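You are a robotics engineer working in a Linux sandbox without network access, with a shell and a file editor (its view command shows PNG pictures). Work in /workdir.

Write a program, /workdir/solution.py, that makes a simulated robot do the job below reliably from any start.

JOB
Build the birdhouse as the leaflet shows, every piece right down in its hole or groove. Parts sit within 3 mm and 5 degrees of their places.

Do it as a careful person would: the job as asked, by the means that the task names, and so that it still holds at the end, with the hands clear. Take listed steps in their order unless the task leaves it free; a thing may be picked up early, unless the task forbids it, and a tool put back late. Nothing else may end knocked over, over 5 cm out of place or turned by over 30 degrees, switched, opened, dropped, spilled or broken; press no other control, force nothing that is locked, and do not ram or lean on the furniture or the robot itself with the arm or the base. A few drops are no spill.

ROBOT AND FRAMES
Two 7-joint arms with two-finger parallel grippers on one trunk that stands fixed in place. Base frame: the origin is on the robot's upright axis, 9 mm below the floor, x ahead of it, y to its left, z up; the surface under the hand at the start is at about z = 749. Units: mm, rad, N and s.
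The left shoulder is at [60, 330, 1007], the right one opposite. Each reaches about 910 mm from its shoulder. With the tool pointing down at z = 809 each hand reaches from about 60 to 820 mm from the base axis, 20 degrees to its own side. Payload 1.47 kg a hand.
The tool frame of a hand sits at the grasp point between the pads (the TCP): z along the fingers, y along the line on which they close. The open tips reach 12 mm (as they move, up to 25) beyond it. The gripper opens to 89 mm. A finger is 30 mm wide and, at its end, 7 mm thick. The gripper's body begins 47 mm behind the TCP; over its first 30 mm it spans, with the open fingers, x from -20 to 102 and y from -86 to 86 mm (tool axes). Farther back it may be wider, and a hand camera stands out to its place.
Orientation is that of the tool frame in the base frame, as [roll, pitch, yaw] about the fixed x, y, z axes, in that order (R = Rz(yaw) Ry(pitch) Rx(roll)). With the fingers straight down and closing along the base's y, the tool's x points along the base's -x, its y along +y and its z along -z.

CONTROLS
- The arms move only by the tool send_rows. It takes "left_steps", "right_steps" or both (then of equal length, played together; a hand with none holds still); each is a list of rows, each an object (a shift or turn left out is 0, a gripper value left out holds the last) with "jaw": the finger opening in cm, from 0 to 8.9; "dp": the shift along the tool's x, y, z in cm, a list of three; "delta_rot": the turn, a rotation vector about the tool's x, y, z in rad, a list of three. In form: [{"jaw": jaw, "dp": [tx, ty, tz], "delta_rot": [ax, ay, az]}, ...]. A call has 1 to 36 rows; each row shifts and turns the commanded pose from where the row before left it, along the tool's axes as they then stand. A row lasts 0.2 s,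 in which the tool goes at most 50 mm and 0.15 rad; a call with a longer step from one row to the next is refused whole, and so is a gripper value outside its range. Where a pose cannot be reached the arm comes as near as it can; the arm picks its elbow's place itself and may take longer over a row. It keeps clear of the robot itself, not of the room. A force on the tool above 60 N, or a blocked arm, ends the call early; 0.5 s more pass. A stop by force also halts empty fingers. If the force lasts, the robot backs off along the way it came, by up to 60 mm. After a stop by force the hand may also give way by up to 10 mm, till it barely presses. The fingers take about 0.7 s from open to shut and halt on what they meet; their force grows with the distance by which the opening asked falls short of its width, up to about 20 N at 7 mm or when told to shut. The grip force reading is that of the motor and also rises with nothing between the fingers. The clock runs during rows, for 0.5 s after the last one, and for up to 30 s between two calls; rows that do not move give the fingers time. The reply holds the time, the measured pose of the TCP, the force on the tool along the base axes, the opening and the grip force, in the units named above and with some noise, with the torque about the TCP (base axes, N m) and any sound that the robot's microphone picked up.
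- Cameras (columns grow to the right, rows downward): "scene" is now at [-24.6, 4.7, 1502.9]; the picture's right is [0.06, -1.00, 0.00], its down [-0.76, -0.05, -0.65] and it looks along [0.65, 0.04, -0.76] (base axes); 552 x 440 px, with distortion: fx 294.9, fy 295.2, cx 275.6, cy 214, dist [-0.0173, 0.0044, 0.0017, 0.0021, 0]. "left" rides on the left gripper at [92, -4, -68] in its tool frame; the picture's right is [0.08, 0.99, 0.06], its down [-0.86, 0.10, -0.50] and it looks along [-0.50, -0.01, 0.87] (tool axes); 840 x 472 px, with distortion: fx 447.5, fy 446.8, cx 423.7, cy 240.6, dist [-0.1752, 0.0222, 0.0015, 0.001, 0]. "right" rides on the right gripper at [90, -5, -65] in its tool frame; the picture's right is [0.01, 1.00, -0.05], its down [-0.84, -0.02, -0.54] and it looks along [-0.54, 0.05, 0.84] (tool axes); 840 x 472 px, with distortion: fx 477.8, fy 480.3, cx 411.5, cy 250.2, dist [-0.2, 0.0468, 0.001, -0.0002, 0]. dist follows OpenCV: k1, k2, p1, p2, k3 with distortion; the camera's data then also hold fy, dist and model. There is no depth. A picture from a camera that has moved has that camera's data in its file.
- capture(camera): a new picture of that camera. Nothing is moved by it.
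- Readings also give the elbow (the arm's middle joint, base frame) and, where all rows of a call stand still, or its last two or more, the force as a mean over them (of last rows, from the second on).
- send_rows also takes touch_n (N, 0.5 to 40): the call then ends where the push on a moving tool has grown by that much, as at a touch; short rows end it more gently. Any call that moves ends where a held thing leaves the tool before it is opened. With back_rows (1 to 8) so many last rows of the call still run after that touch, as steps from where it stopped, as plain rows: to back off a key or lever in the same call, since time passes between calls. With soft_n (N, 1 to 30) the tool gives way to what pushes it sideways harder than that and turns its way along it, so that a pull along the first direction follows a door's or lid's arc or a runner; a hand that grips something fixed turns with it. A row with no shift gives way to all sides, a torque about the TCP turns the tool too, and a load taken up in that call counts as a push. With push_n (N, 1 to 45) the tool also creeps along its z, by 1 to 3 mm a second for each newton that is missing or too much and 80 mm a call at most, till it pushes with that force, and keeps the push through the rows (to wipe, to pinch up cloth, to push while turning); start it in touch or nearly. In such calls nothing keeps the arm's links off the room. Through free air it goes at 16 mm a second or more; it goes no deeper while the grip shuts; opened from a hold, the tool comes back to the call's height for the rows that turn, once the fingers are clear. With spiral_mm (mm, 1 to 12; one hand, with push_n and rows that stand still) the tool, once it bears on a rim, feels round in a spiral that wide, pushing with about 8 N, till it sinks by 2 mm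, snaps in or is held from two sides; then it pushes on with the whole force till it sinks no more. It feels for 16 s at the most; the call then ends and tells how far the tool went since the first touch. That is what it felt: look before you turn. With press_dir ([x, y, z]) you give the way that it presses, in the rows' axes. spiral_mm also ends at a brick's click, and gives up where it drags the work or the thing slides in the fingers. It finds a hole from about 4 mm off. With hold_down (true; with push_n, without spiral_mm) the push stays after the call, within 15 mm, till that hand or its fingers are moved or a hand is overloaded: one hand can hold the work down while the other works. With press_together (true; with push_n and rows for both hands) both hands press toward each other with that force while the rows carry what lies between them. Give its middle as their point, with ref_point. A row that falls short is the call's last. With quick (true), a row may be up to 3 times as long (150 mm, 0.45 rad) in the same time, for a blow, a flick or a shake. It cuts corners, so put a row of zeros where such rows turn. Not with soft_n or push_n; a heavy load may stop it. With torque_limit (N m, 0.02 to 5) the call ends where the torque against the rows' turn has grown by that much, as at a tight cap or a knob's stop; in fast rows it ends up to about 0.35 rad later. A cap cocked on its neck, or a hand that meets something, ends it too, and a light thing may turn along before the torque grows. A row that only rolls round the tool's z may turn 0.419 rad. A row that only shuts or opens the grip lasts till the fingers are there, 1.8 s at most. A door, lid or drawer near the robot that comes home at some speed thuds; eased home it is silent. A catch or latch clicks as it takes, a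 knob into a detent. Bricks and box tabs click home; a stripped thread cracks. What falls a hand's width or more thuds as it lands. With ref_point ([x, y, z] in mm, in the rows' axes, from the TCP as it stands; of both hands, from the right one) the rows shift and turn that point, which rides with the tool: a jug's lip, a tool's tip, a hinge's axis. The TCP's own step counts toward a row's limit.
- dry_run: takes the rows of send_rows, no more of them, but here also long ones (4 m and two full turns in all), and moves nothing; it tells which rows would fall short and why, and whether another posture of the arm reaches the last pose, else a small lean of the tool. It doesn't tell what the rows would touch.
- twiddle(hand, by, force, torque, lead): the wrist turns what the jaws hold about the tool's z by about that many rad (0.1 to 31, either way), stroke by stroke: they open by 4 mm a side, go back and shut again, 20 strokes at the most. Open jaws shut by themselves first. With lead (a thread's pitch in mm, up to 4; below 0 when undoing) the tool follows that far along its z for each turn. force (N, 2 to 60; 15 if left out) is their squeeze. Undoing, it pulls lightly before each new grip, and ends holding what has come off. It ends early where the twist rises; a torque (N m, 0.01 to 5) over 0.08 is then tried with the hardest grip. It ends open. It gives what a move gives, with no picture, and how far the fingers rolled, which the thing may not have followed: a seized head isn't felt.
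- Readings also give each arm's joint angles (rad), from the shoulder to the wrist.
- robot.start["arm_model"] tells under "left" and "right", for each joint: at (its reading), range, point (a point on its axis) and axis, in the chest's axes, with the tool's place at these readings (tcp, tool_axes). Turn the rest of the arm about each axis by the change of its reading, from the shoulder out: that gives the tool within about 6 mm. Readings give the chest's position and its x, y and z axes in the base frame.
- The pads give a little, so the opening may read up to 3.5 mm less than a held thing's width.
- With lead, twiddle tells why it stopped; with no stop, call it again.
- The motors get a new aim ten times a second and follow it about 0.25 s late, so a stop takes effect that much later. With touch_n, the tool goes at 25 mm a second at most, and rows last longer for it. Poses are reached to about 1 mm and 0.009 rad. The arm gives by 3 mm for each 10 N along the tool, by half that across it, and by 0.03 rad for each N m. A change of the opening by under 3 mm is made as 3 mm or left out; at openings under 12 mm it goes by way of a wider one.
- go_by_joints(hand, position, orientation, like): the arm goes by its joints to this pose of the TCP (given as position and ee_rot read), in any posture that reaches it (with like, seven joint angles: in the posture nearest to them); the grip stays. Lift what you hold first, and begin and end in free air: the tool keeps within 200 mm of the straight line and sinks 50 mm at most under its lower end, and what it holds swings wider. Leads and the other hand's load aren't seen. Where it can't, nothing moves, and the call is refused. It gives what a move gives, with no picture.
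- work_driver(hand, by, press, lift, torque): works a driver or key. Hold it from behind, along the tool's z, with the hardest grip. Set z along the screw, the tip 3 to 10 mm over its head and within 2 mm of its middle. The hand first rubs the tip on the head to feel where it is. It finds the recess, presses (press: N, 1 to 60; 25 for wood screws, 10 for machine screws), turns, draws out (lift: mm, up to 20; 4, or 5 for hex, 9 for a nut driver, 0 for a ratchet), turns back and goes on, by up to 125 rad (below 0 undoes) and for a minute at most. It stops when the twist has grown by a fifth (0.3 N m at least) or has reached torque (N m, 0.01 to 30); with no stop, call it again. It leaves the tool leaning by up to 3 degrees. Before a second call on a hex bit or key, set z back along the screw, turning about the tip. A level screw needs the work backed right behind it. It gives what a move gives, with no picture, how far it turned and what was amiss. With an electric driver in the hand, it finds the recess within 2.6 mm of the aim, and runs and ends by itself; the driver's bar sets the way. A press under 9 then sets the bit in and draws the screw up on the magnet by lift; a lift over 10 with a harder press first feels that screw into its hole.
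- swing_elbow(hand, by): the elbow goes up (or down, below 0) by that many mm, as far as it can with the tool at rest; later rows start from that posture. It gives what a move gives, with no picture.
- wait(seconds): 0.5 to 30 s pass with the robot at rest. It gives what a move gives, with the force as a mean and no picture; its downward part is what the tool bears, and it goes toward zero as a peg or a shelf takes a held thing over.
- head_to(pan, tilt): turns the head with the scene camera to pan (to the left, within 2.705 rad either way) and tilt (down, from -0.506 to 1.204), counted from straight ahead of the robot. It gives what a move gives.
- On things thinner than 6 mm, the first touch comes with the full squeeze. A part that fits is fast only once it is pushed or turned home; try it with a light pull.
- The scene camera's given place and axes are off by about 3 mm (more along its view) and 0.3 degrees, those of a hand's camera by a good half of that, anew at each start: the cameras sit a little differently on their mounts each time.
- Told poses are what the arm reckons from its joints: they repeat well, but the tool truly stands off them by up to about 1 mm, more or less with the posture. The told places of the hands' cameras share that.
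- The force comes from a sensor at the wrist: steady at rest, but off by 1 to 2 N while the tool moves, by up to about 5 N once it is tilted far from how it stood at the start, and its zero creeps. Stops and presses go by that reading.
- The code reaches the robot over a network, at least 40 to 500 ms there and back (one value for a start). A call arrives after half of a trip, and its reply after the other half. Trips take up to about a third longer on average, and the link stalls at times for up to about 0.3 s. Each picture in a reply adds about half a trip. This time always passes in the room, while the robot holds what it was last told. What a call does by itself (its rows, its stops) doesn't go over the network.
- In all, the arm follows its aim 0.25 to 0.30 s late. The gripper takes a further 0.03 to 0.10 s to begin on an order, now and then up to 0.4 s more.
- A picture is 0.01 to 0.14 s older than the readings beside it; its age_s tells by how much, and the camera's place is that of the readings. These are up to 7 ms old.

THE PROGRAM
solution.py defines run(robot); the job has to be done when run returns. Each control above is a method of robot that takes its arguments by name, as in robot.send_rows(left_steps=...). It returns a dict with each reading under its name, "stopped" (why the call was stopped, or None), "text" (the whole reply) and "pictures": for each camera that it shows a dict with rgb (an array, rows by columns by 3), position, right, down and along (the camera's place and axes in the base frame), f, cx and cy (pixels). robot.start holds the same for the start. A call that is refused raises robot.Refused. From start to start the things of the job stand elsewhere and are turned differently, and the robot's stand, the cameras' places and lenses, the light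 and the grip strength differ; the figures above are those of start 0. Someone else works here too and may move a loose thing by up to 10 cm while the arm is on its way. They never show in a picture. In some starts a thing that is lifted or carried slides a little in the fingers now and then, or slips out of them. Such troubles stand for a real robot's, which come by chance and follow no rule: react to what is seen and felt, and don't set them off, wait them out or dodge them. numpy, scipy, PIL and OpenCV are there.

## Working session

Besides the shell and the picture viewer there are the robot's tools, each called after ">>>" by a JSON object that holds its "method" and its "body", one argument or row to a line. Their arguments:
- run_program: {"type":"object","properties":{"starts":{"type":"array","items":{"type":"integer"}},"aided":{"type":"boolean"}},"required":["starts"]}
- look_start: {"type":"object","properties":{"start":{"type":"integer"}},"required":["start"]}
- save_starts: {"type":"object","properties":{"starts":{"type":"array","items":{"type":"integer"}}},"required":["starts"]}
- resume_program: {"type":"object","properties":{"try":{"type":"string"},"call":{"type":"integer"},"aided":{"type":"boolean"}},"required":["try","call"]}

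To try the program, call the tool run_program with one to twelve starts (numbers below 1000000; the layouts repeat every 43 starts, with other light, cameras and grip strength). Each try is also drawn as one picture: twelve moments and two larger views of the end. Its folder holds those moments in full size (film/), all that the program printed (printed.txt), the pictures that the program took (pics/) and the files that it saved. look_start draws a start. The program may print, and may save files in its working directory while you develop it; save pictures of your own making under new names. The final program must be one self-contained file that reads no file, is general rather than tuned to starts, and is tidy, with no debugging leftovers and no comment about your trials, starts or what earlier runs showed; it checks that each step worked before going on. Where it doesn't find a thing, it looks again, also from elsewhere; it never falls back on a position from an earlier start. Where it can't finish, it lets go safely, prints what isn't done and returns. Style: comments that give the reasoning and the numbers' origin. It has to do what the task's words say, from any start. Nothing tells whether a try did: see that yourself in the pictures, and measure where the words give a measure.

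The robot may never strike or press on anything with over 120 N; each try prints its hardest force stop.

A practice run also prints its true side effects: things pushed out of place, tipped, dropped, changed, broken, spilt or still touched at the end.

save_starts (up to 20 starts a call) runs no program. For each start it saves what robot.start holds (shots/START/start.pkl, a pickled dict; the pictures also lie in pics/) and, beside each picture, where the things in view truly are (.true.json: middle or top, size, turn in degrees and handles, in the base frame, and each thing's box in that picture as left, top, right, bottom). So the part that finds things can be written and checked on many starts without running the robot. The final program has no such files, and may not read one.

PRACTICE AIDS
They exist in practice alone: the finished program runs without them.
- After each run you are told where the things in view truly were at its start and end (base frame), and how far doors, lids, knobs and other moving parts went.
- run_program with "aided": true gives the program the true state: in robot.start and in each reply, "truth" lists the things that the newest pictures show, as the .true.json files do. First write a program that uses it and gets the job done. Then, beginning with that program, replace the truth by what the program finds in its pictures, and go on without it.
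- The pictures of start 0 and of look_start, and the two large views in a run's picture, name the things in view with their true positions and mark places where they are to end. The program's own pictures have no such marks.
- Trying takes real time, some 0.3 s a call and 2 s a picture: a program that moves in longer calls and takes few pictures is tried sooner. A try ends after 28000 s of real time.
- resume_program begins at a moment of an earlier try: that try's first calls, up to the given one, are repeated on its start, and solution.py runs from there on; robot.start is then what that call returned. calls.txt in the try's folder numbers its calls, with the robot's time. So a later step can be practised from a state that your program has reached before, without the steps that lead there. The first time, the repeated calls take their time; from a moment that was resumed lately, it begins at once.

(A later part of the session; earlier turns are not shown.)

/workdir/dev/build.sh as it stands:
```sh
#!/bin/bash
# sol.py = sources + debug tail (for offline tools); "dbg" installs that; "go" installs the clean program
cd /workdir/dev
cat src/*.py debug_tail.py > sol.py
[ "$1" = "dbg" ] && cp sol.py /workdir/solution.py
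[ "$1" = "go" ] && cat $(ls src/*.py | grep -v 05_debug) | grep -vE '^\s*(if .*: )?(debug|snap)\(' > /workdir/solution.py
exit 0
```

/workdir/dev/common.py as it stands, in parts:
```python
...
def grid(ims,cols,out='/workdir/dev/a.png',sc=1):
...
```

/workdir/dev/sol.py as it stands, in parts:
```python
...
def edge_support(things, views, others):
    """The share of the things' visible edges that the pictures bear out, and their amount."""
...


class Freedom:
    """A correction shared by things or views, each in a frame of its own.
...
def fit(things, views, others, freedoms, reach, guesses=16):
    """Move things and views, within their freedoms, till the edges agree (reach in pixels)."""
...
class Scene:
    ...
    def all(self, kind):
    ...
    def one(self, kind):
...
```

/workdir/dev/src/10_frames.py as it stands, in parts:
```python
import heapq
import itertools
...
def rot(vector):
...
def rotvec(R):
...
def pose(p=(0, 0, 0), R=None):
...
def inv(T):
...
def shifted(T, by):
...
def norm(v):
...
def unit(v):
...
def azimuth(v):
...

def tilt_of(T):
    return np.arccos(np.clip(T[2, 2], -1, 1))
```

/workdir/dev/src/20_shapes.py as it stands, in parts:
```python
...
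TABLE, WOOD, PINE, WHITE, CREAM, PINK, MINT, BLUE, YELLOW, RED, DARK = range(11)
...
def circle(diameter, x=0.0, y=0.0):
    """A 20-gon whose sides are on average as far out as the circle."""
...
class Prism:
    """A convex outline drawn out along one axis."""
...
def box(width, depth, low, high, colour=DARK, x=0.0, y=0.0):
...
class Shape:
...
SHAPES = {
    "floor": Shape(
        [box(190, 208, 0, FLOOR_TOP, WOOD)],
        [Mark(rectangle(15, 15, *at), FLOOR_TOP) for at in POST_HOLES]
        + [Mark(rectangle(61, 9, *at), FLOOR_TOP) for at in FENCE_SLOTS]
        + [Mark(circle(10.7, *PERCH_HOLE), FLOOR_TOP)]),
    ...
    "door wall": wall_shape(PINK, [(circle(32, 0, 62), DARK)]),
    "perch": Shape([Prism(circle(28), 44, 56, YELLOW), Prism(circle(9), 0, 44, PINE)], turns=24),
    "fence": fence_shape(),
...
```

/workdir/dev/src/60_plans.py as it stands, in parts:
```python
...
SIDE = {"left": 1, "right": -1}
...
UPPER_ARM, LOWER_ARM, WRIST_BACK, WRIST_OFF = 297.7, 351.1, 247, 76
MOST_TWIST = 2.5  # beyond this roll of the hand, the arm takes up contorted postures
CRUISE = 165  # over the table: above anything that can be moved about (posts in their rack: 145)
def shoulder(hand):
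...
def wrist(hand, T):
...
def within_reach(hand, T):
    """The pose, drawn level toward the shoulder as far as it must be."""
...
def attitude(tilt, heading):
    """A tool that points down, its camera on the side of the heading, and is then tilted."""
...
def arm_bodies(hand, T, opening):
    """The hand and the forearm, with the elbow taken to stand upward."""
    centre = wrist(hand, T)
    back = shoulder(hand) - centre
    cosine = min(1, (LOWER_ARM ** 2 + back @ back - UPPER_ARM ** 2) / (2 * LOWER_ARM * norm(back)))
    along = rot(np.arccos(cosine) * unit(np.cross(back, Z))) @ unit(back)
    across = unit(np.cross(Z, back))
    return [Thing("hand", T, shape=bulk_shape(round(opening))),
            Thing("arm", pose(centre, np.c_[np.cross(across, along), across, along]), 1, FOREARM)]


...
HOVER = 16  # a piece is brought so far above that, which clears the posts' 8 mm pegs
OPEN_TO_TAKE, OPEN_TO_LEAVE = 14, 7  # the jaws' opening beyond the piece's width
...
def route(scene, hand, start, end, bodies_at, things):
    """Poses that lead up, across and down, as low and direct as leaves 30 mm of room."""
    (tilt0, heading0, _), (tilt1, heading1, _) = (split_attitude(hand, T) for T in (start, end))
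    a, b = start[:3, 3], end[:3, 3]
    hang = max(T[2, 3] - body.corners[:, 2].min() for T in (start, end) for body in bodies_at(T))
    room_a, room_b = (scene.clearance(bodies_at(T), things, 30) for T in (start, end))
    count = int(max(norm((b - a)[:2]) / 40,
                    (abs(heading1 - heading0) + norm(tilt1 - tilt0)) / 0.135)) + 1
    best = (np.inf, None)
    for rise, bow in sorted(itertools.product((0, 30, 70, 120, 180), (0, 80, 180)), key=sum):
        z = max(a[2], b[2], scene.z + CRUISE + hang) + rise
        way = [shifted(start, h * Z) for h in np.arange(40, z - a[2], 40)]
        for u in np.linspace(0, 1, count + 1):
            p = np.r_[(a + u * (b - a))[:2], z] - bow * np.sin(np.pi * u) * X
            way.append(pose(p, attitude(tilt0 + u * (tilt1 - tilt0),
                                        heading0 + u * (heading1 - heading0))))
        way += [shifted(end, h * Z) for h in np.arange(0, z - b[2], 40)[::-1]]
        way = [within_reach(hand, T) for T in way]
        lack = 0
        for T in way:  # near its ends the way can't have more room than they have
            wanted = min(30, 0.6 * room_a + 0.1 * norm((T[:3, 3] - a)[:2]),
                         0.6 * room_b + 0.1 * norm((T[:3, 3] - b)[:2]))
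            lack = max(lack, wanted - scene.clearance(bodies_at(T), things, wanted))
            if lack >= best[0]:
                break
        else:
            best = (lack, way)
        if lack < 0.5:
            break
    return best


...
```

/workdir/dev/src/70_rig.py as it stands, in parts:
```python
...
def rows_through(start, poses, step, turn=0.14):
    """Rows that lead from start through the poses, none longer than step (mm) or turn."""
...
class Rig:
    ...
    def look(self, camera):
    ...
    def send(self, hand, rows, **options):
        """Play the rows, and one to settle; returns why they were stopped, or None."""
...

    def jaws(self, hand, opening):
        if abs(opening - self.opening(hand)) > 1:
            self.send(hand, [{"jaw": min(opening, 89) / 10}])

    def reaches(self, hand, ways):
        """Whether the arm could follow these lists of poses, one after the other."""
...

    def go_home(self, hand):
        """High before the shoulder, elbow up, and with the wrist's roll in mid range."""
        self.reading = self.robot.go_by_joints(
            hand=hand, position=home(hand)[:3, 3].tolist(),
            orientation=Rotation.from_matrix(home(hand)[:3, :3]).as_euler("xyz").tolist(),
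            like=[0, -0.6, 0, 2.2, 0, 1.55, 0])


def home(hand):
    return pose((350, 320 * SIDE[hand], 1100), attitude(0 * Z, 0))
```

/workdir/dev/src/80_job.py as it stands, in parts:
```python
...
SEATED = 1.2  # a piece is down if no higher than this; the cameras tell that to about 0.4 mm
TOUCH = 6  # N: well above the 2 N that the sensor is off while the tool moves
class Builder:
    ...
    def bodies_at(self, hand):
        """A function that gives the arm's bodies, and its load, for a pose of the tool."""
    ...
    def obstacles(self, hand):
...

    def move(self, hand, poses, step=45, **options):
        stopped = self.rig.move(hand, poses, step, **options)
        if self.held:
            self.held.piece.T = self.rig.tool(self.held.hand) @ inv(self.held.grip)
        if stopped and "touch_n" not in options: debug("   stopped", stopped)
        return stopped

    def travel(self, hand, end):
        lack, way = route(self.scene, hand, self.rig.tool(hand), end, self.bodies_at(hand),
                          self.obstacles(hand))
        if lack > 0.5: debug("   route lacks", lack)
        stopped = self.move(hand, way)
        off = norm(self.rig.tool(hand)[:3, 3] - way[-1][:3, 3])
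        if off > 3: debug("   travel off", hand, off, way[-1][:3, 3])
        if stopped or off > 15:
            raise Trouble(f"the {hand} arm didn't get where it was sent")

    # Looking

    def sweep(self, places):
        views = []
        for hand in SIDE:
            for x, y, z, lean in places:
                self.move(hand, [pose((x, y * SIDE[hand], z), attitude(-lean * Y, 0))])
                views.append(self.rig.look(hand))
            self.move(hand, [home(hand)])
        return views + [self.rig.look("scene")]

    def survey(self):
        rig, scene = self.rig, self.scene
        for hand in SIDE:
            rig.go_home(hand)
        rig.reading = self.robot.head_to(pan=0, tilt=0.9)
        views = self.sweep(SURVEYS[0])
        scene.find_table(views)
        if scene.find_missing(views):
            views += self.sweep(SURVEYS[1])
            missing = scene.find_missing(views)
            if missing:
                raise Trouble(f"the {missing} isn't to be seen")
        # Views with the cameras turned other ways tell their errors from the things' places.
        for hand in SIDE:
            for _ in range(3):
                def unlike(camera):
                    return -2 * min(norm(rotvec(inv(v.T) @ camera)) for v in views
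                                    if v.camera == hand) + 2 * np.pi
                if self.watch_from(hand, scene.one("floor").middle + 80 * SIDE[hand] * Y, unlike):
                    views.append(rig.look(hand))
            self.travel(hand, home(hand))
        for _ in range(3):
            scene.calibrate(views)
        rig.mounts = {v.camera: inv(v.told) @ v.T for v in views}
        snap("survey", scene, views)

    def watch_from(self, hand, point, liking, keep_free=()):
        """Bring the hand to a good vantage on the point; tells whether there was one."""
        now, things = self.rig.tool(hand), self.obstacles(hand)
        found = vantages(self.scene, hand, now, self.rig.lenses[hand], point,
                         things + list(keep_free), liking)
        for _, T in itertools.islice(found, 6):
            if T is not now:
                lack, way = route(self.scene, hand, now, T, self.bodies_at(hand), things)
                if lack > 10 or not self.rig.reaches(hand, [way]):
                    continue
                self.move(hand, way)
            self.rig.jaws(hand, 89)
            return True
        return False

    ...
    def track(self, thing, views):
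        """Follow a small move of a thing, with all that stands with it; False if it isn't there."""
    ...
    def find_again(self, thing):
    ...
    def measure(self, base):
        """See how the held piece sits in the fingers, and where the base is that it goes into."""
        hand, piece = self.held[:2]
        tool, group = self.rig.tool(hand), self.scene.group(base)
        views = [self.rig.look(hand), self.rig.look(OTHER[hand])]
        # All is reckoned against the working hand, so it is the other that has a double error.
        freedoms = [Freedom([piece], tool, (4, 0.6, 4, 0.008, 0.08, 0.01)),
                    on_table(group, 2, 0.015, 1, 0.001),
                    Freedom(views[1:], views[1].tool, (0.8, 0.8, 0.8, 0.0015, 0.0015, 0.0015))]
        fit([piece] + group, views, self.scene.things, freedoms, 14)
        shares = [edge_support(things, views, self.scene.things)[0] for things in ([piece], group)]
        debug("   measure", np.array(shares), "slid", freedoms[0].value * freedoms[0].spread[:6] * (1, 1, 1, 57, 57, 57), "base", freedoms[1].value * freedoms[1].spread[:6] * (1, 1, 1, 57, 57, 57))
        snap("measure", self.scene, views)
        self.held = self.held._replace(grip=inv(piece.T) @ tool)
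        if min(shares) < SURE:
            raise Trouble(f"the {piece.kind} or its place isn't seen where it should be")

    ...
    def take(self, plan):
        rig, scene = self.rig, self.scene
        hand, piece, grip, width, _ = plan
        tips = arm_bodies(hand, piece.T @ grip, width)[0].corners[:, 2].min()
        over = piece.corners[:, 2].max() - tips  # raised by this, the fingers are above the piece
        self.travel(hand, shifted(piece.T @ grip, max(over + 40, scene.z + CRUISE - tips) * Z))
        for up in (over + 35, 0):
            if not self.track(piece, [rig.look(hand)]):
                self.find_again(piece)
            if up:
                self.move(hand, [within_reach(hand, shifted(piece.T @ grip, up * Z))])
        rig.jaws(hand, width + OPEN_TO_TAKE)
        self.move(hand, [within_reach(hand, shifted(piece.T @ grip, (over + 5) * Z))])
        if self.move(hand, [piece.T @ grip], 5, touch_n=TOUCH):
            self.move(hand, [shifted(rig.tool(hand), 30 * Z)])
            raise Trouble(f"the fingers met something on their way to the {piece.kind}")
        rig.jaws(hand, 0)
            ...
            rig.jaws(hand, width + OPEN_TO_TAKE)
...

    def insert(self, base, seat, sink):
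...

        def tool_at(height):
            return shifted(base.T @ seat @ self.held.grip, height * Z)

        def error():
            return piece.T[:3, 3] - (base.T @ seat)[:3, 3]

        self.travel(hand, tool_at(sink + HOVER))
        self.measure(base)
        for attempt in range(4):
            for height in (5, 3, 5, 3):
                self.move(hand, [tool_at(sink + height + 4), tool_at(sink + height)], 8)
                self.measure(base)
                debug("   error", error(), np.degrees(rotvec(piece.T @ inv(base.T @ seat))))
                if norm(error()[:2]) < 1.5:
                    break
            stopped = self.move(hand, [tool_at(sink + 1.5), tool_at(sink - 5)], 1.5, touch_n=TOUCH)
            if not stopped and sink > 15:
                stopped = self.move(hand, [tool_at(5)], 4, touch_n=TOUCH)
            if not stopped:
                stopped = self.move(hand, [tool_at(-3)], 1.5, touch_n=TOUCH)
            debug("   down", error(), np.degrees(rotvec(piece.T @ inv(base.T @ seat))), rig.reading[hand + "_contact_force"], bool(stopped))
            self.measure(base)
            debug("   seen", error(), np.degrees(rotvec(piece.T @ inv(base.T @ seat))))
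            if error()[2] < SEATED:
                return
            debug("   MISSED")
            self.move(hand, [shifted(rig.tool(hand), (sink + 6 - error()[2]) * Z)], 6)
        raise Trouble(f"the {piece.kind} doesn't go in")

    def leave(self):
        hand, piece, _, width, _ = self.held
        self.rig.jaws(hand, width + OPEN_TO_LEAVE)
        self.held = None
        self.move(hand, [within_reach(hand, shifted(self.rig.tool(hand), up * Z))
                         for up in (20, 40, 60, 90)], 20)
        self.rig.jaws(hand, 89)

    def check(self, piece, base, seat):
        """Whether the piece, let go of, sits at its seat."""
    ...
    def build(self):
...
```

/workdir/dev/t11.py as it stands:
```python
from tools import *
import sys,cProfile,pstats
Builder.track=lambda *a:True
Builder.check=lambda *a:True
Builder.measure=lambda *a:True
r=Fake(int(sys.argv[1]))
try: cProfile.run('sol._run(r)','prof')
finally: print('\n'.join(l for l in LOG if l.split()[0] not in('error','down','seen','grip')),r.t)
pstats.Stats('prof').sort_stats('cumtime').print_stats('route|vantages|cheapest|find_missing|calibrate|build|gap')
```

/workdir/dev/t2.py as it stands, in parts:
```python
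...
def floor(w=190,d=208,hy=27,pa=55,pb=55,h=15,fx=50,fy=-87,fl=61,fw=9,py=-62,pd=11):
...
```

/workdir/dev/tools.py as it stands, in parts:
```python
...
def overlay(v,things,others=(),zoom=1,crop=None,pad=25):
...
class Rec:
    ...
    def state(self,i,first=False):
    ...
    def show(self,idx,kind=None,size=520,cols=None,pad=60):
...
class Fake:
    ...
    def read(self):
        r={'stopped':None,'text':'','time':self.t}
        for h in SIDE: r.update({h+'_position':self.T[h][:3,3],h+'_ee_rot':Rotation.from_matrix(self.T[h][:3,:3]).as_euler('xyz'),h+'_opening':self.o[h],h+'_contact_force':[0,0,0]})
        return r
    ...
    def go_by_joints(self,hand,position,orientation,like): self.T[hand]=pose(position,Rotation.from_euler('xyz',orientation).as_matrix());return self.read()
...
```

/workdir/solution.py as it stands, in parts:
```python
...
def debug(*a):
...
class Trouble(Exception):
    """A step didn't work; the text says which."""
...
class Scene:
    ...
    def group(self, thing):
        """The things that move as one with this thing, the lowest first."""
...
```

```bash
cd /workdir/dev
python - <<'EOF'
p='src/70_rig.py';s=open(p).read()
a=s.index("    def move(self, hand");b=s.index("    def jaws(")
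s=s[:a]+'''    def move(self, hand, poses, step, **options):
        return self.send(hand, rows_through(self.tool(hand), poses, step), **options)

'''+s[b:]
a=s.index("    def go_home(");b=s.index("def home(hand)")
s=s[:a]+'''    def go_by_joints(self, hand, T, outer):
        """Go to a pose with the elbow straight up, and the last four joints near outer."""
        to = wrist(hand, T) - shoulder(hand)
        spread = corner_angle(UPPER_ARM, norm(to), LOWER_ARM)
        pitch = np.arccos(unit(to)[2]) - spread - ELBOW_OFF
        self.reading = self.robot.go_by_joints(
            hand=hand, position=T[:3, 3].tolist(),
            orientation=Rotation.from_matrix(T[:3, :3]).as_euler("xyz").tolist(),
            like=[float(q) for q in (-SIDE[hand] * azimuth(to), pitch, 0, *outer)])

    def unwind(self, hand):
        """In rows, joints 1 and 3 wind up against each other till one is at its end: undo that."""
        joints = self.reading[hand + "_joint angles"]
        if abs(joints[2]) > 0.35:
            with contextlib.suppress(self.robot.Refused):
                self.go_by_joints(hand, self.tool(hand), joints[3:])
            if abs(joints[2]) > 0.8 or abs(self.reading[hand + "_joint angles"][2]) > 0.2: debug("   unwound", np.array(joints), np.array(self.reading[hand + "_joint angles"]))


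def in_steps(tool, now, wanted):
    """The pose of the tool that brings its load from now nearest to wanted.

    The arm moves in whole steps of 1 mm and half a degree about the base axes. A step of tilt
    shifts the load's foot by less than 1 mm, so the best mix of the two is taken."""
    step, tcp = np.radians(0.5), tool[:3, 3]
    turn = rotvec(wanted @ inv(now))
    choices = []
    for up in itertools.product((0, 1), repeat=3):
        made = (np.floor(turn / step) + up) * step
        shift = wanted[:3, 3] - tcp - rot(made) @ (now[:3, 3] - tcp)
        miss = np.r_[(shift - shift.round())[:2], (made - turn) * (45, 45, 60)]
        choices.append((norm(miss), pose(tcp + shift.round(), rot(made) @ tool[:3, :3])))
    return min(choices, key=lambda choice: choice[0])[1]


'''+s[b:]
open(p,'w').write(s)
p='src/10_frames.py';s=open(p).read()
s=s.replace("import heapq","import contextlib\nimport heapq")
s=s.replace("def tilt_of(T):",'''def corner_angle(a, b, opposite):
    return np.arccos(np.clip((a * a + b * b - opposite ** 2) / (2 * a * b), -1, 1))


def tilt_of(T):''')
open(p,'w').write(s)
p='src/60_plans.py';s=open(p).read()
s=s.replace('''    cosine = min(1, (LOWER_ARM ** 2 + back @ back - UPPER_ARM ** 2) / (2 * LOWER_ARM * norm(back)))
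    along = rot(np.arccos(cosine) * unit(np.cross(back, Z))) @ unit(back)
    across = unit(np.cross(Z, back))
''','''    across = unit(np.cross(Z, back))
    along = rot(-corner_angle(LOWER_ARM, norm(back), UPPER_ARM) * across) @ unit(back)
''')
s=s.replace("MOST_TWIST = 2.5 ","ELBOW_OFF = 0.177  # the angle by which the elbow lies off the upper arm's axis\nMOST_TWIST = 2.5 ")
s=s.replace('''    """Poses that lead up, across and down, as low and direct as leaves 30 mm of room."""''','''    """The way up, across and down that is as low and direct as leaves 30 mm of room.

    Returns how much room it lacks, the poses up and across, and those down."""''')
s=s.replace('''        way += [shifted(end, h * Z) for h in np.arange(0, z - b[2], 40)[::-1]]
''','''        aloft = len(way)
        way += [shifted(end, h * Z) for h in np.arange(0, z - b[2] - 0.1, 40)[::-1]]
''')
s=s.replace("best = (lack, way)","best = (lack, way[:aloft], way[aloft:])").replace("best = (np.inf, None)","best = (np.inf,)")
open(p,'w').write(s)
p='src/80_job.py';s=open(p).read()
a=s.index("    def travel(");b=s.index("    # Looking")
s=s[:a]+'''    def route(self, hand, end):
        return route(self.scene, hand, self.rig.tool(hand), end, self.bodies_at(hand),
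                     self.obstacles(hand))

    def follow(self, hand, across, down):
        for way in (across, down):
            if way:
                stopped = self.move(hand, way)
                off = norm(self.rig.tool(hand)[:3, 3] - way[-1][:3, 3])
                if off > 4: debug("   travel off", hand, off, way[-1][:3, 3])
                if stopped or off > 15:
                    raise Trouble(f"the {hand} arm didn't get where it was sent")
            if way is across:
                self.rig.unwind(hand)

    def travel(self, hand, end):
        lack, across, down = self.route(hand, end)
        if lack > 0.5: debug("   route lacks", lack)
        self.follow(hand, across, down)

'''+s[b:]
s=s.replace("            rig.go_home(hand)\n","            rig.go_by_joints(hand, home(hand), (2.2, 0, 1.55, 0))\n")
s=s.replace('''                self.move(hand, [pose((x, y * SIDE[hand], z), attitude(-lean * Y, 0))])
''','''                self.follow(hand, [pose((x, y * SIDE[hand], z), attitude(-lean * Y, 0))], [])
''').replace("            self.move(hand, [home(hand)])\n","            self.follow(hand, [home(hand)], [])\n")
s=s.replace('''                lack, way = route(self.scene, hand, now, T, self.bodies_at(hand), things)
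                if lack > 10 or not self.rig.reaches(hand, [way]):
                    continue
                self.move(hand, way)
''','''                lack, across, down = self.route(hand, T)
                if lack > 10 or not self.rig.reaches(hand, [across + down]):
                    continue
                self.follow(hand, across, down)
''')
a=s.index("        def tool_at(height):");b=s.index("    def leave(")
s=s[:a]+'''        def error():
            return piece.T[:3, 3] - (base.T @ seat)[:3, 3]

        def line_up(height):
            for _ in range(3):
                tool = rig.tool(hand)
                better = in_steps(tool, piece.T, shifted(base.T @ seat, height * Z))
                if np.allclose(better[:2], tool[:2], atol=1e-3) and abs(error()[2] - height) < 2:
                    break
                self.move(hand, [better], 8)

        def lower(height, step):
            return self.move(hand, [shifted(rig.tool(hand), (height - error()[2]) * Z)], step,
                             touch_n=TOUCH)

        self.travel(hand, shifted(base.T @ seat @ self.held.grip, (sink + HOVER) * Z))
        self.measure(base)
        for attempt in range(4):
            if norm(error()[:2]) > 3:
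                line_up(error()[2])
            line_up(sink + 4)
            self.measure(base)
            line_up(sink + 4)
            debug("   error", error(), np.degrees(rotvec(piece.T @ inv(base.T @ seat))))
            stopped = sink > 15 and (lower(sink - 5, 1.5) or lower(5, 4)) or lower(-4, 1.5)
            debug("   down", error(), np.degrees(rotvec(piece.T @ inv(base.T @ seat))), rig.reading[hand + "_contact_force"], bool(stopped))
            self.measure(base)
            debug("   seen", error(), np.degrees(rotvec(piece.T @ inv(base.T @ seat))))
            if error()[2] < SEATED:
                return
            debug("   MISSED")
            self.move(hand, [shifted(rig.tool(hand), (sink + 6 - error()[2]) * Z)], 6)
        raise Trouble(f"the {piece.kind} doesn't go in")

'''+s[b:]
s=s.replace('''        tool, group = self.rig.tool(hand), self.scene.group(base)
''','''        tool, group = self.rig.tool(hand), self.scene.group(base)
        piece.T = tool @ self.held.grip
''')
s=s.replace('''        for up in (over + 35, 0):
            if not self.track(piece, [rig.look(hand)]):
                self.find_again(piece)
            if up:
                self.move(hand, [within_reach(hand, shifted(piece.T @ grip, up * Z))])
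        rig.jaws(hand, width + OPEN_TO_TAKE)
        self.move(hand, [within_reach(hand, shifted(piece.T @ grip, (over + 5) * Z))])
        if self.move(hand, [piece.T @ grip], 5, touch_n=TOUCH):
''','''        for up in (over + 15, 0):
            if not self.track(piece, [rig.look(hand)]):
                self.find_again(piece)
            if up:
                self.move(hand, [within_reach(hand, shifted(piece.T @ grip, up * Z))])
        rig.jaws(hand, width + OPEN_TO_TAKE)
        if self.move(hand, [in_steps(rig.tool(hand), rig.tool(hand), piece.T @ grip)], 5, touch_n=TOUCH):
''')
open(p,'w').write(s)
EOF
sed -i "s/h+'_contact_force':\[0,0,0\]/h+'_contact_force':[0,0,0],h+'_joint angles':[0,0,.4,0,0,0,0]/" tools.py
./build.sh dbg; python t11.py 2 2>&1 | grep -v unwound | tail -22 | head -8
```

```text
roof (0, 26, 131, 0)
 plan left 0.028 width 20.728 lean 0.0 t 472.0
chimney (0, 26, 207, 0)
 plan right 0.251 width 24.497 lean 0.0 t 507.0
Mon Jan  4 22:43:37 2027    prof

         21048946 function calls (21047802 primitive calls) in 52.712 seconds
```

>>> {"method": "run_program", "body": {
  "starts": [0,1,2,5]
}}

```text
start 0: the program ran to its end; ended at 199 s after 96 calls; force stops 0; side effects: house post is still touched; picture: runs/010_start0/film.png
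truly, at the start (base frame, mm): birdhouse floor middle [609.0, 4.0, 760.0], turned -107.0 degrees; grooved corner post middle [697.0, -204.0, 818.0], turned 107.0 degrees; grooved corner post middle [715.0, -264.0, 818.0], turned 107.0 degrees; grooved corner post middle [734.0, -325.0, 818.0], turned -161.0 degrees; grooved corner post middle [753.0, -385.0, 818.0], turned 107.0 degrees; pink door wall middle [616.0, 374.0, 806.0], turned 105.0 degrees; cream window wall middle [647.0, 256.0, 806.0], turned 105.0 degrees; green plain wall middle [730.0, 277.0, 806.0], turned 105.0 degrees; cream window wall middle [699.0, 396.0, 806.0], turned 105.0 degrees; picket fence middle [622.0, -236.0, 784.0], turned 107.0 degrees; picket fence middle [673.0, -401.0, 784.0], turned 107.0 degrees; yellow perch middle [821.0, -414.0, 776.0], turned -172.0 degrees; pine ceiling board middle [519.0, -285.0, 765.0], turned 109.0 degrees; blue roof middle [487.0, 237.0, 791.0], turned 99.0 degrees; red chimney middle [802.0, -331.0, 771.0], turned 8.0 degrees; post block middle [684.0, -307.0, 761.0], turned -73.0 degrees
truly, at the end (base frame, mm): birdhouse floor middle [609.0, 4.0, 760.0], turned -107.0 degrees; grooved corner post middle [667.0, -70.0, 816.0], turned 163.0 degrees; grooved corner post middle [698.0, 30.0, 845.0], turned -108.0 degrees; grooved corner post middle [734.0, -325.0, 818.0], turned -161.0 degrees; grooved corner post middle [753.0, -385.0, 818.0], turned 107.0 degrees; pink door wall middle [616.0, 374.0, 806.0], turned 105.0 degrees; cream window wall middle [647.0, 256.0, 806.0], turned 105.0 degrees; green plain wall middle [730.0, 277.0, 806.0], turned 105.0 degrees; cream window wall middle [699.0, 396.0, 806.0], turned 105.0 degrees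; picket fence middle [622.0, -236.0, 784.0], turned 107.0 degrees; picket fence middle [673.0, -401.0, 784.0], turned 107.0 degrees; yellow perch middle [821.0, -414.0, 776.0], turned -172.0 degrees; pine ceiling board middle [519.0, -285.0, 765.0], turned 109.0 degrees; blue roof middle [487.0, 237.0, 791.0], turned 99.0 degrees; red chimney middle [802.0, -331.0, 771.0], turned 8.0 degrees; birdhouse leaflet middle [907.0, -48.0, 882.0], turned -85.0 degrees
^
  File "solution.py", line 1492, in measure
    raise Trouble(f"the {piece.kind} or its place isn't seen where it should be")
<run_path>.Trouble: the post or its place isn't seen where it should be

cpu 37 pics 29 calls 96

start 1: the program ran to its end; ended at 564 s after 346 calls; force stops 0; side effects: house perch is still touched; picture: runs/010_start1/film.png
truly, at the start (base frame, mm): birdhouse floor middle [503.0, 20.0, 760.0], turned 13.0 degrees; grooved corner post middle [680.0, -228.0, 824.0], turned 86.0 degrees; grooved corner post middle [675.0, -297.0, 824.0], turned 86.0 degrees; grooved corner post middle [671.0, -366.0, 824.0], turned 86.0 degrees; grooved corner post middle [666.0, -435.0, 824.0], turned 86.0 degrees; pink door wall middle [661.0, 368.0, 811.0], turned 78.0 degrees; cream window wall middle [569.0, 388.0, 811.0], turned 78.0 degrees; green plain wall middle [632.0, 237.0, 811.0], turned 78.0 degrees; cream window wall middle [540.0, 257.0, 811.0], turned 78.0 degrees; picket fence middle [591.0, -231.0, 787.0], turned 86.0 degrees; picket fence middle [578.0, -419.0, 787.0], turned 86.0 degrees; yellow perch middle [443.0, -383.0, 778.0], turned -6.0 degrees; pine ceiling board middle [448.0, -240.0, 766.0], turned -103.0 degrees; blue roof middle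 [413.0, 291.0, 795.0], turned -111.0 degrees; red chimney middle [501.0, -439.0, 773.0], turned -108.0 degrees; post block middle [626.0, -328.0, 761.0], turned -94.0 degrees
truly, at the end (base frame, mm): birdhouse floor middle [503.0, 21.0, 760.0], turned 13.0 degrees; grooved corner post middle [540.0, 116.0, 822.0], turned 12.0 degrees; grooved corner post middle [428.0, 91.0, 822.0], turned 103.0 degrees; grooved corner post middle [454.0, -22.0, 822.0], turned 103.0 degrees; grooved corner post middle [566.0, 4.0, 822.0], turned -167.0 degrees; pink door wall middle [511.0, -9.0, 824.0], turned 13.0 degrees; cream window wall middle [553.0, 59.0, 824.0], turned -77.0 degrees; green plain wall middle [485.0, 103.0, 824.0], turned 13.0 degrees; cream window wall middle [441.0, 34.0, 824.0], turned -77.0 degrees; picket fence middle [591.0, -231.0, 787.0], turned 86.0 degrees; picket fence middle [578.0, -419.0, 787.0], turned 86.0 degrees; yellow perch middle [519.0, -47.0, 808.0], turned -73.0 degrees; pine ceiling board middle [448.0, -240.0, 766.0], turned -103.0 degrees; blue roof middle [413.0, 291.0, 795.0], turned -111.0 degrees; red chimney middle [501.0, -439.0, 773.0], turned -108.0 degrees; birdhouse leaflet middle [829.0, -92.0, 874.0], turned -92.0 degrees
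nsert(floor, seat, sink)
    ~~~~~~~~~~~^^^^^^^^^^^^^^^^^^^
  File "solution.py", line 1562, in insert
    raise Trouble(f"the {piece.kind} doesn't go in")
<run_path>.Trouble: the perch doesn't go in

cpu 61 pics 115 calls 346

start 2: the program ran to its end; ended at 247 s after 144 calls; force stops 0; side effects: house post is still touched; picture: runs/010_start2/film.png
truly, at the start (base frame, mm): birdhouse floor middle [518.0, -11.0, 749.0], turned 12.0 degrees; grooved corner post middle [728.0, -169.0, 806.0], turned 91.0 degrees; grooved corner post middle [730.0, -231.0, 806.0], turned 91.0 degrees; grooved corner post middle [731.0, -293.0, 806.0], turned 91.0 degrees; grooved corner post middle [732.0, -355.0, 806.0], turned 91.0 degrees; pink door wall middle [658.0, 302.0, 795.0], turned 107.0 degrees; cream window wall middle [623.0, 417.0, 795.0], turned -73.0 degrees; green plain wall middle [542.0, 393.0, 795.0], turned -73.0 degrees; cream window wall middle [577.0, 277.0, 795.0], turned 107.0 degrees; picket fence middle [648.0, -179.0, 773.0], turned -89.0 degrees; picket fence middle [652.0, -348.0, 773.0], turned 91.0 degrees; yellow perch middle [583.0, -268.0, 765.0], turned 51.0 degrees; pine ceiling board middle [420.0, -232.0, 755.0], turned 76.0 degrees; blue roof middle [409.0, 312.0, 780.0], turned -81.0 degrees; red chimney middle [457.0, -360.0, 760.0], turned 170.0 degrees; post block middle [688.0, -263.0, 750.0], turned -89.0 degrees
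truly, at the end (base frame, mm): birdhouse floor middle [518.0, -11.0, 749.0], turned 12.0 degrees; grooved corner post middle [474.0, -49.0, 831.0], turned 102.0 degrees; grooved corner post middle [575.0, -26.0, 804.0], turned 12.0 degrees; grooved corner post middle [552.0, 75.0, 804.0], turned 13.0 degrees; grooved corner post middle [451.0, 53.0, 804.0], turned 103.0 degrees; pink door wall middle [658.0, 302.0, 795.0], turned 107.0 degrees; cream window wall middle [623.0, 417.0, 795.0], turned -73.0 degrees; green plain wall middle [542.0, 393.0, 795.0], turned -73.0 degrees; cream window wall middle [577.0, 277.0, 795.0], turned 107.0 degrees; picket fence middle [648.0, -179.0, 773.0], turned -89.0 degrees; picket fence middle [652.0, -348.0, 773.0], turned 91.0 degrees; yellow perch middle [583.0, -268.0, 765.0], turned 51.0 degrees; pine ceiling board middle [420.0, -232.0, 755.0], turned 76.0 degrees; blue roof middle [409.0, 312.0, 780.0], turned -81.0 degrees; red chimney middle [457.0, -360.0, 760.0], turned 170.0 degrees; wall block middle [600.0, 347.0, 750.0], turned -73.0 degrees
^
  File "solution.py", line 1492, in measure
    raise Trouble(f"the {piece.kind} or its place isn't seen where it should be")
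<run_path>.Trouble: the post or its place isn't seen where it should be

cpu 41 pics 49 calls 144

start 5: the program ran to its end; ended at 163 s after 67 calls; force stops 0; side effects: house post is still touched; picture: runs/010_start5/film.png
truly, at the start (base frame, mm): birdhouse floor middle [566.0, 110.0, 759.0], turned 28.0 degrees; grooved corner post middle [712.0, -77.0, 816.0], turned 88.0 degrees; grooved corner post middle [709.0, -138.0, 816.0], turned 87.0 degrees; grooved corner post middle [706.0, -200.0, 816.0], turned 87.0 degrees; grooved corner post middle [703.0, -262.0, 816.0], turned 87.0 degrees; pink door wall middle [708.0, 384.0, 804.0], turned 121.0 degrees; cream window wall middle [574.0, 444.0, 804.0], turned 121.0 degrees; green plain wall middle [636.0, 341.0, 804.0], turned 121.0 degrees; cream window wall middle [647.0, 487.0, 804.0], turned 121.0 degrees; picket fence middle [632.0, -81.0, 783.0], turned 87.0 degrees; picket fence middle [624.0, -250.0, 783.0], turned 87.0 degrees; yellow perch middle [786.0, -386.0, 775.0], turned 6.0 degrees; pine ceiling board middle [503.0, -243.0, 764.0], turned -79.0 degrees; blue roof middle [441.0, 375.0, 790.0], turned -12.0 degrees; red chimney middle [803.0, -179.0, 770.0], turned -177.0 degrees; post block middle [666.0, -167.0, 760.0], turned -93.0 degrees
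truly, at the end (base frame, mm): birdhouse floor middle [566.0, 110.0, 759.0], turned 28.0 degrees; grooved corner post middle [712.0, -77.0, 816.0], turned 88.0 degrees; grooved corner post middle [709.0, -138.0, 816.0], turned 87.0 degrees; grooved corner post middle [578.0, 200.0, 841.0], turned 28.0 degrees; pink door wall middle [708.0, 384.0, 804.0], turned 121.0 degrees; cream window wall middle [574.0, 444.0, 804.0], turned 121.0 degrees; green plain wall middle [636.0, 341.0, 804.0], turned 121.0 degrees; cream window wall middle [647.0, 487.0, 804.0], turned 121.0 degrees; picket fence middle [624.0, -250.0, 783.0], turned 87.0 degrees; pine ceiling board middle [503.0, -243.0, 764.0], turned -79.0 degrees; blue roof middle [441.0, 375.0, 790.0], turned -12.0 degrees; red chimney middle [803.0, -179.0, 770.0], turned -177.0 degrees; wall block middle [641.0, 414.0, 760.0], turned -59.0 degrees; birdhouse leaflet middle [911.0, 113.0, 889.0], turned -87.0 degrees; post block middle [666.0, -167.0, 760.0], turned -93.0 degrees
^
  File "solution.py", line 1492, in measure
    raise Trouble(f"the {piece.kind} or its place isn't seen where it should be")
<run_path>.Trouble: the post or its place isn't seen where it should be

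cpu 37 pics 19 calls 67
```

```bash
cd /workdir; for s in 0 2 5; do sed '/^Traceback/,$d' runs/010_start$s/log.txt | tail -n 6; echo; done;  sed '/^Traceback/,$d' runs/010_start1/log.txt | grep -v 'track\|found\|grip' | awk '/^plain/{p=1} /^window/{p=0} /^perch/{p=1} p' | head -24
```

```text
post (-55, 81, 9, 0)
 plan right 0.733 width 22.856 lean -0.3 t 170.0
   track post 0.68 176 [-0.33 -0.28  0.01] #7
   track post 0.723 202 [0.19 0.03 0.04] #8
   grip 22.8 22.856 [0.1, 0.0, 0.7] off [ 0.43  0.14 -0.98]
   measure [0.17 0.82] slid [-1.21  0.21  1.6   0.16  0.22 -0.19] base [-0.41  0.14  0.17  0.03 -0.01  0.03] #9

post (-55, -29, 9, 0)
 plan right 0.248 width 22.555 lean -0.15 t 229.1
   track post 0.58 175 [2.02 0.77 0.21] #19
   track post 0.567 209 [-0.09  0.21  0.18] #20
   grip 22.4 22.555 [-0.3, 0.6, 0.0] off [ 0.27 -0.16  0.47]
   measure [0.26 0.74] slid [-5.09  0.13 -0.37  0.23 -5.08  0.43] base [-0.21  1.06  0.61 -0.07 -0.02  0.  ] #21

post (55, 81, 9, 0)
 plan right 0.646 width 22.445 lean -0.3 t 127.2
   track post 0.608 164 [-2.25 -0.92 -0.26] #1
   track post 0.571 186 [ 0.32 -0.03 -0.22] #2
   grip 22.4 22.445 [-0.2, 0.4, -0.6] off [1.09 0.62 0.83]
   measure [0.16 0.84] slid [-2.22 -0.56 -1.35  1.45 -0.49 -0.63] base [-0.98  0.64 -0.59  0.02  0.03  0.07] #3

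plain wall (0, 81, 22, 0)
 plan left 0.085 width 6.283 lean 0.0 t 284.4
   measure [0.67 0.72] slid [-1.52  1.12 -0.33 -0.38  0.22 -0.16] base [-1.54 -0.89  0.03 -0.08  0.18 -0.15] #27
   measure [0.73 0.73] slid [-1.22 -0.59  0.51 -0.03 -0.27  0.36] base [-0.17 -0.27 -0.19 -0.07  0.1   0.02] #28
   error [  0.13   0.13 108.59] [ 0.2   0.09 -0.01]
   down [-0.17 -0.27  0.99] [ 0.2   0.09 -0.01] [-0.1, -0.7, 0.6] True
   measure [0.82 0.7 ] slid [-0.01  0.07  0.04  0.47  0.14  0.13] base [ 0.38  0.17 -0.06  0.    0.03 -0.08] #29
   seen [0.26 0.38 0.99] [ 0.63  0.   -0.07]
   check 0.883 [-0.27  0.56  0.75] [ 0.76 -0.05 -0.25] #30
perch (0, -62, 8, 0)
 plan right 0.821 width 29.322 lean -0.15 t 491.5
   measure [0.51 0.74] slid [ 0.58 -0.45  1.57  0.23  1.76 -0.06] base [-0.03  0.38  0.17  0.1   0.05  0.05] #51
   measure [0.53 0.73] slid [-2.13  0.84  0.29 -0.26  0.17 -0.03] base [ 0.12  0.13 -0.27  0.07  0.01  0.01] #52
   error [-0.23 -0.02 18.74] [ 0.16  0.07 -0.06]
   down [ 0.27  0.38 12.94] [ 0.16  0.07 -0.06] [0.0, 0.6, -0.3] True
   measure [0.52 0.73] slid [-0.27 -0.34 -1.2  -0.72  1.06  0.24] base [ 0.05  0.04  0.22  0.05  0.02 -0.  ] #53
   seen [ 0.91 -2.1  13.78] [-0.85 -0.56 -0.27]
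   MISSED
   measure [0.53 0.73] slid [ 0.95 -0.06  1.17 -0.5  -1.21  0.1 ] base [-0.22 -0.04  0.16  0.01  0.    0.01] #54
   error [ 0.02 -0.16 19.41] [-0.17 -0.16  0.21]
   down [ 0.12 -0.96 12.81] [-0.17 -0.16  0.21] [0.3, -0.1, -0.4] True
   measure [0.55 0.73] slid [-1.31 -0.92 -0.04  0.29  0.73 -0.03] base [ 0.07 -0.1  -0.38  0.01 -0.01 -0.03] #55
   seen [ 1.95 -1.83 13.26] [-0.68 -1.27  0.15]
   MISSED
```

```bash
cd /workdir/dev && python -c "
from tools import *
ims=[]
for s,i,k in ((0,9,'post'),(5,3,'post'),(1,52,'perch'),(1,53,'perch')):
    S,V=Rec(s).state(i);c=[min(S.all(k),key=lambda t:norm(t.middle-V[0].tool[:3,3]))]
    ims+=[overlay(v,S.things,zoom=460,crop=c,pad=50) for v in V]
grid(ims,4)
"
```

```text
(no output)
```

View /workdir/dev/a.png

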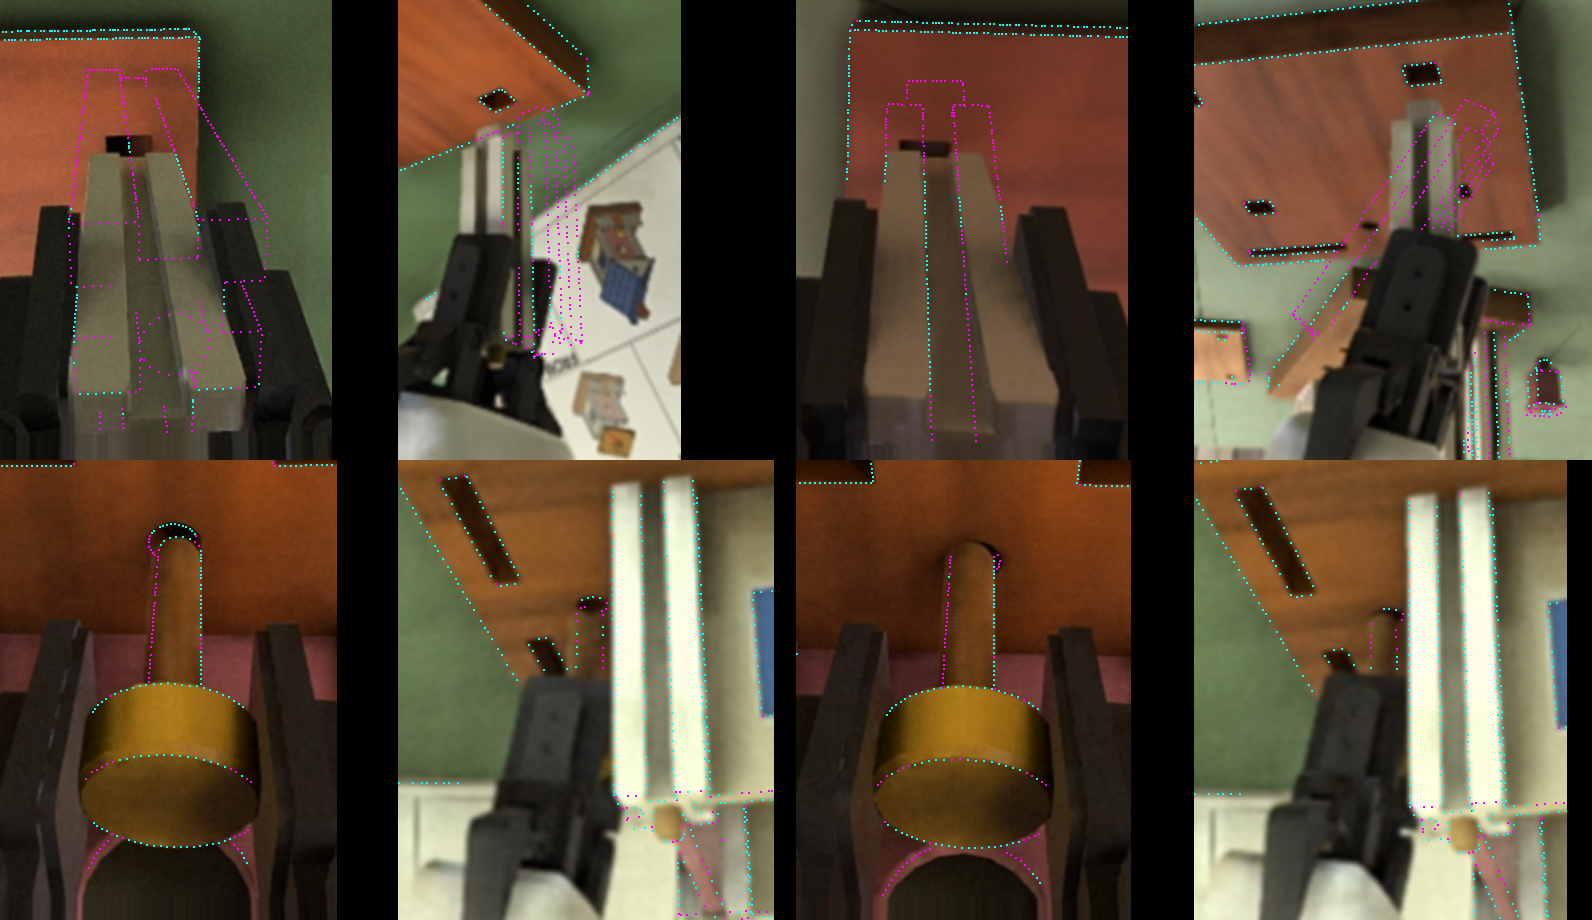

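```bash
cd /workdir/dev && sed -i 's/piece.T = tool @ self.held.grip/piece.T = tool @ inv(self.held.grip)/' src/80_job.py && python -c "
from tools import *
R=Rec(1)
for d in (9,9.4,9.7,10,10.3):
  o=[]
  for i in (49,50,51,52,54):
    S,V=R.state(i);p=S.one('perch');p.shape=Shape([Prism(circle(28),44,56,YELLOW),Prism(circle(d),0,44,PINE)])
    fit([p],V,S.things,[Freedom([p],p.T,(1,1,1,.02,.02,0))],8);o.append(edge_support([p],V,S.things)[0])
  print(d,np.array(o))
for d,h in ((7,120.4),(7.5,120.4),(8,120.4),(8.5,120.4),(8,119.5),(8,121),(8,122),(7.5,121)):
  o=[]
  for i in (1,2,7,8,13,14):
    S,V=R.state(i);P=S.all('post')
    for p in P: p.shape=Shape([box(14,14,0,113),Prism(circle(d),113,h)]+SHAPES['post'].prisms[2:])
    fit(P,V,S.things,[Freedom([p],p.T,(1,1,1,.0,.0,0.02)) for p in P],5);o.append(edge_support(P,V,S.things)[0])
  print(d,h,np.mean(o).round(4))
"; sed -i 's/Prism(circle(9), 0, 44, PINE)/Prism(circle(9.8), 0, 44, PINE)/' src/20_shapes.py; ./build.sh dbg
```

```text
9 [0.62 0.59 0.52 0.53 0.54]
9.4 [0.62 0.61 0.57 0.56 0.58]
9.7 [0.59 0.61 0.61 0.61 0.62]
10 [0.59 0.6  0.63 0.62 0.64]
10.3 [0.58 0.58 0.65 0.64 0.66]
7 120.4 0.6502
7.5 120.4 0.6714
8 120.4 0.6772
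8.5 120.4 0.6651
8 119.5 0.662
8 121 0.6739
8 122 0.6504
7.5 121 0.6761
```

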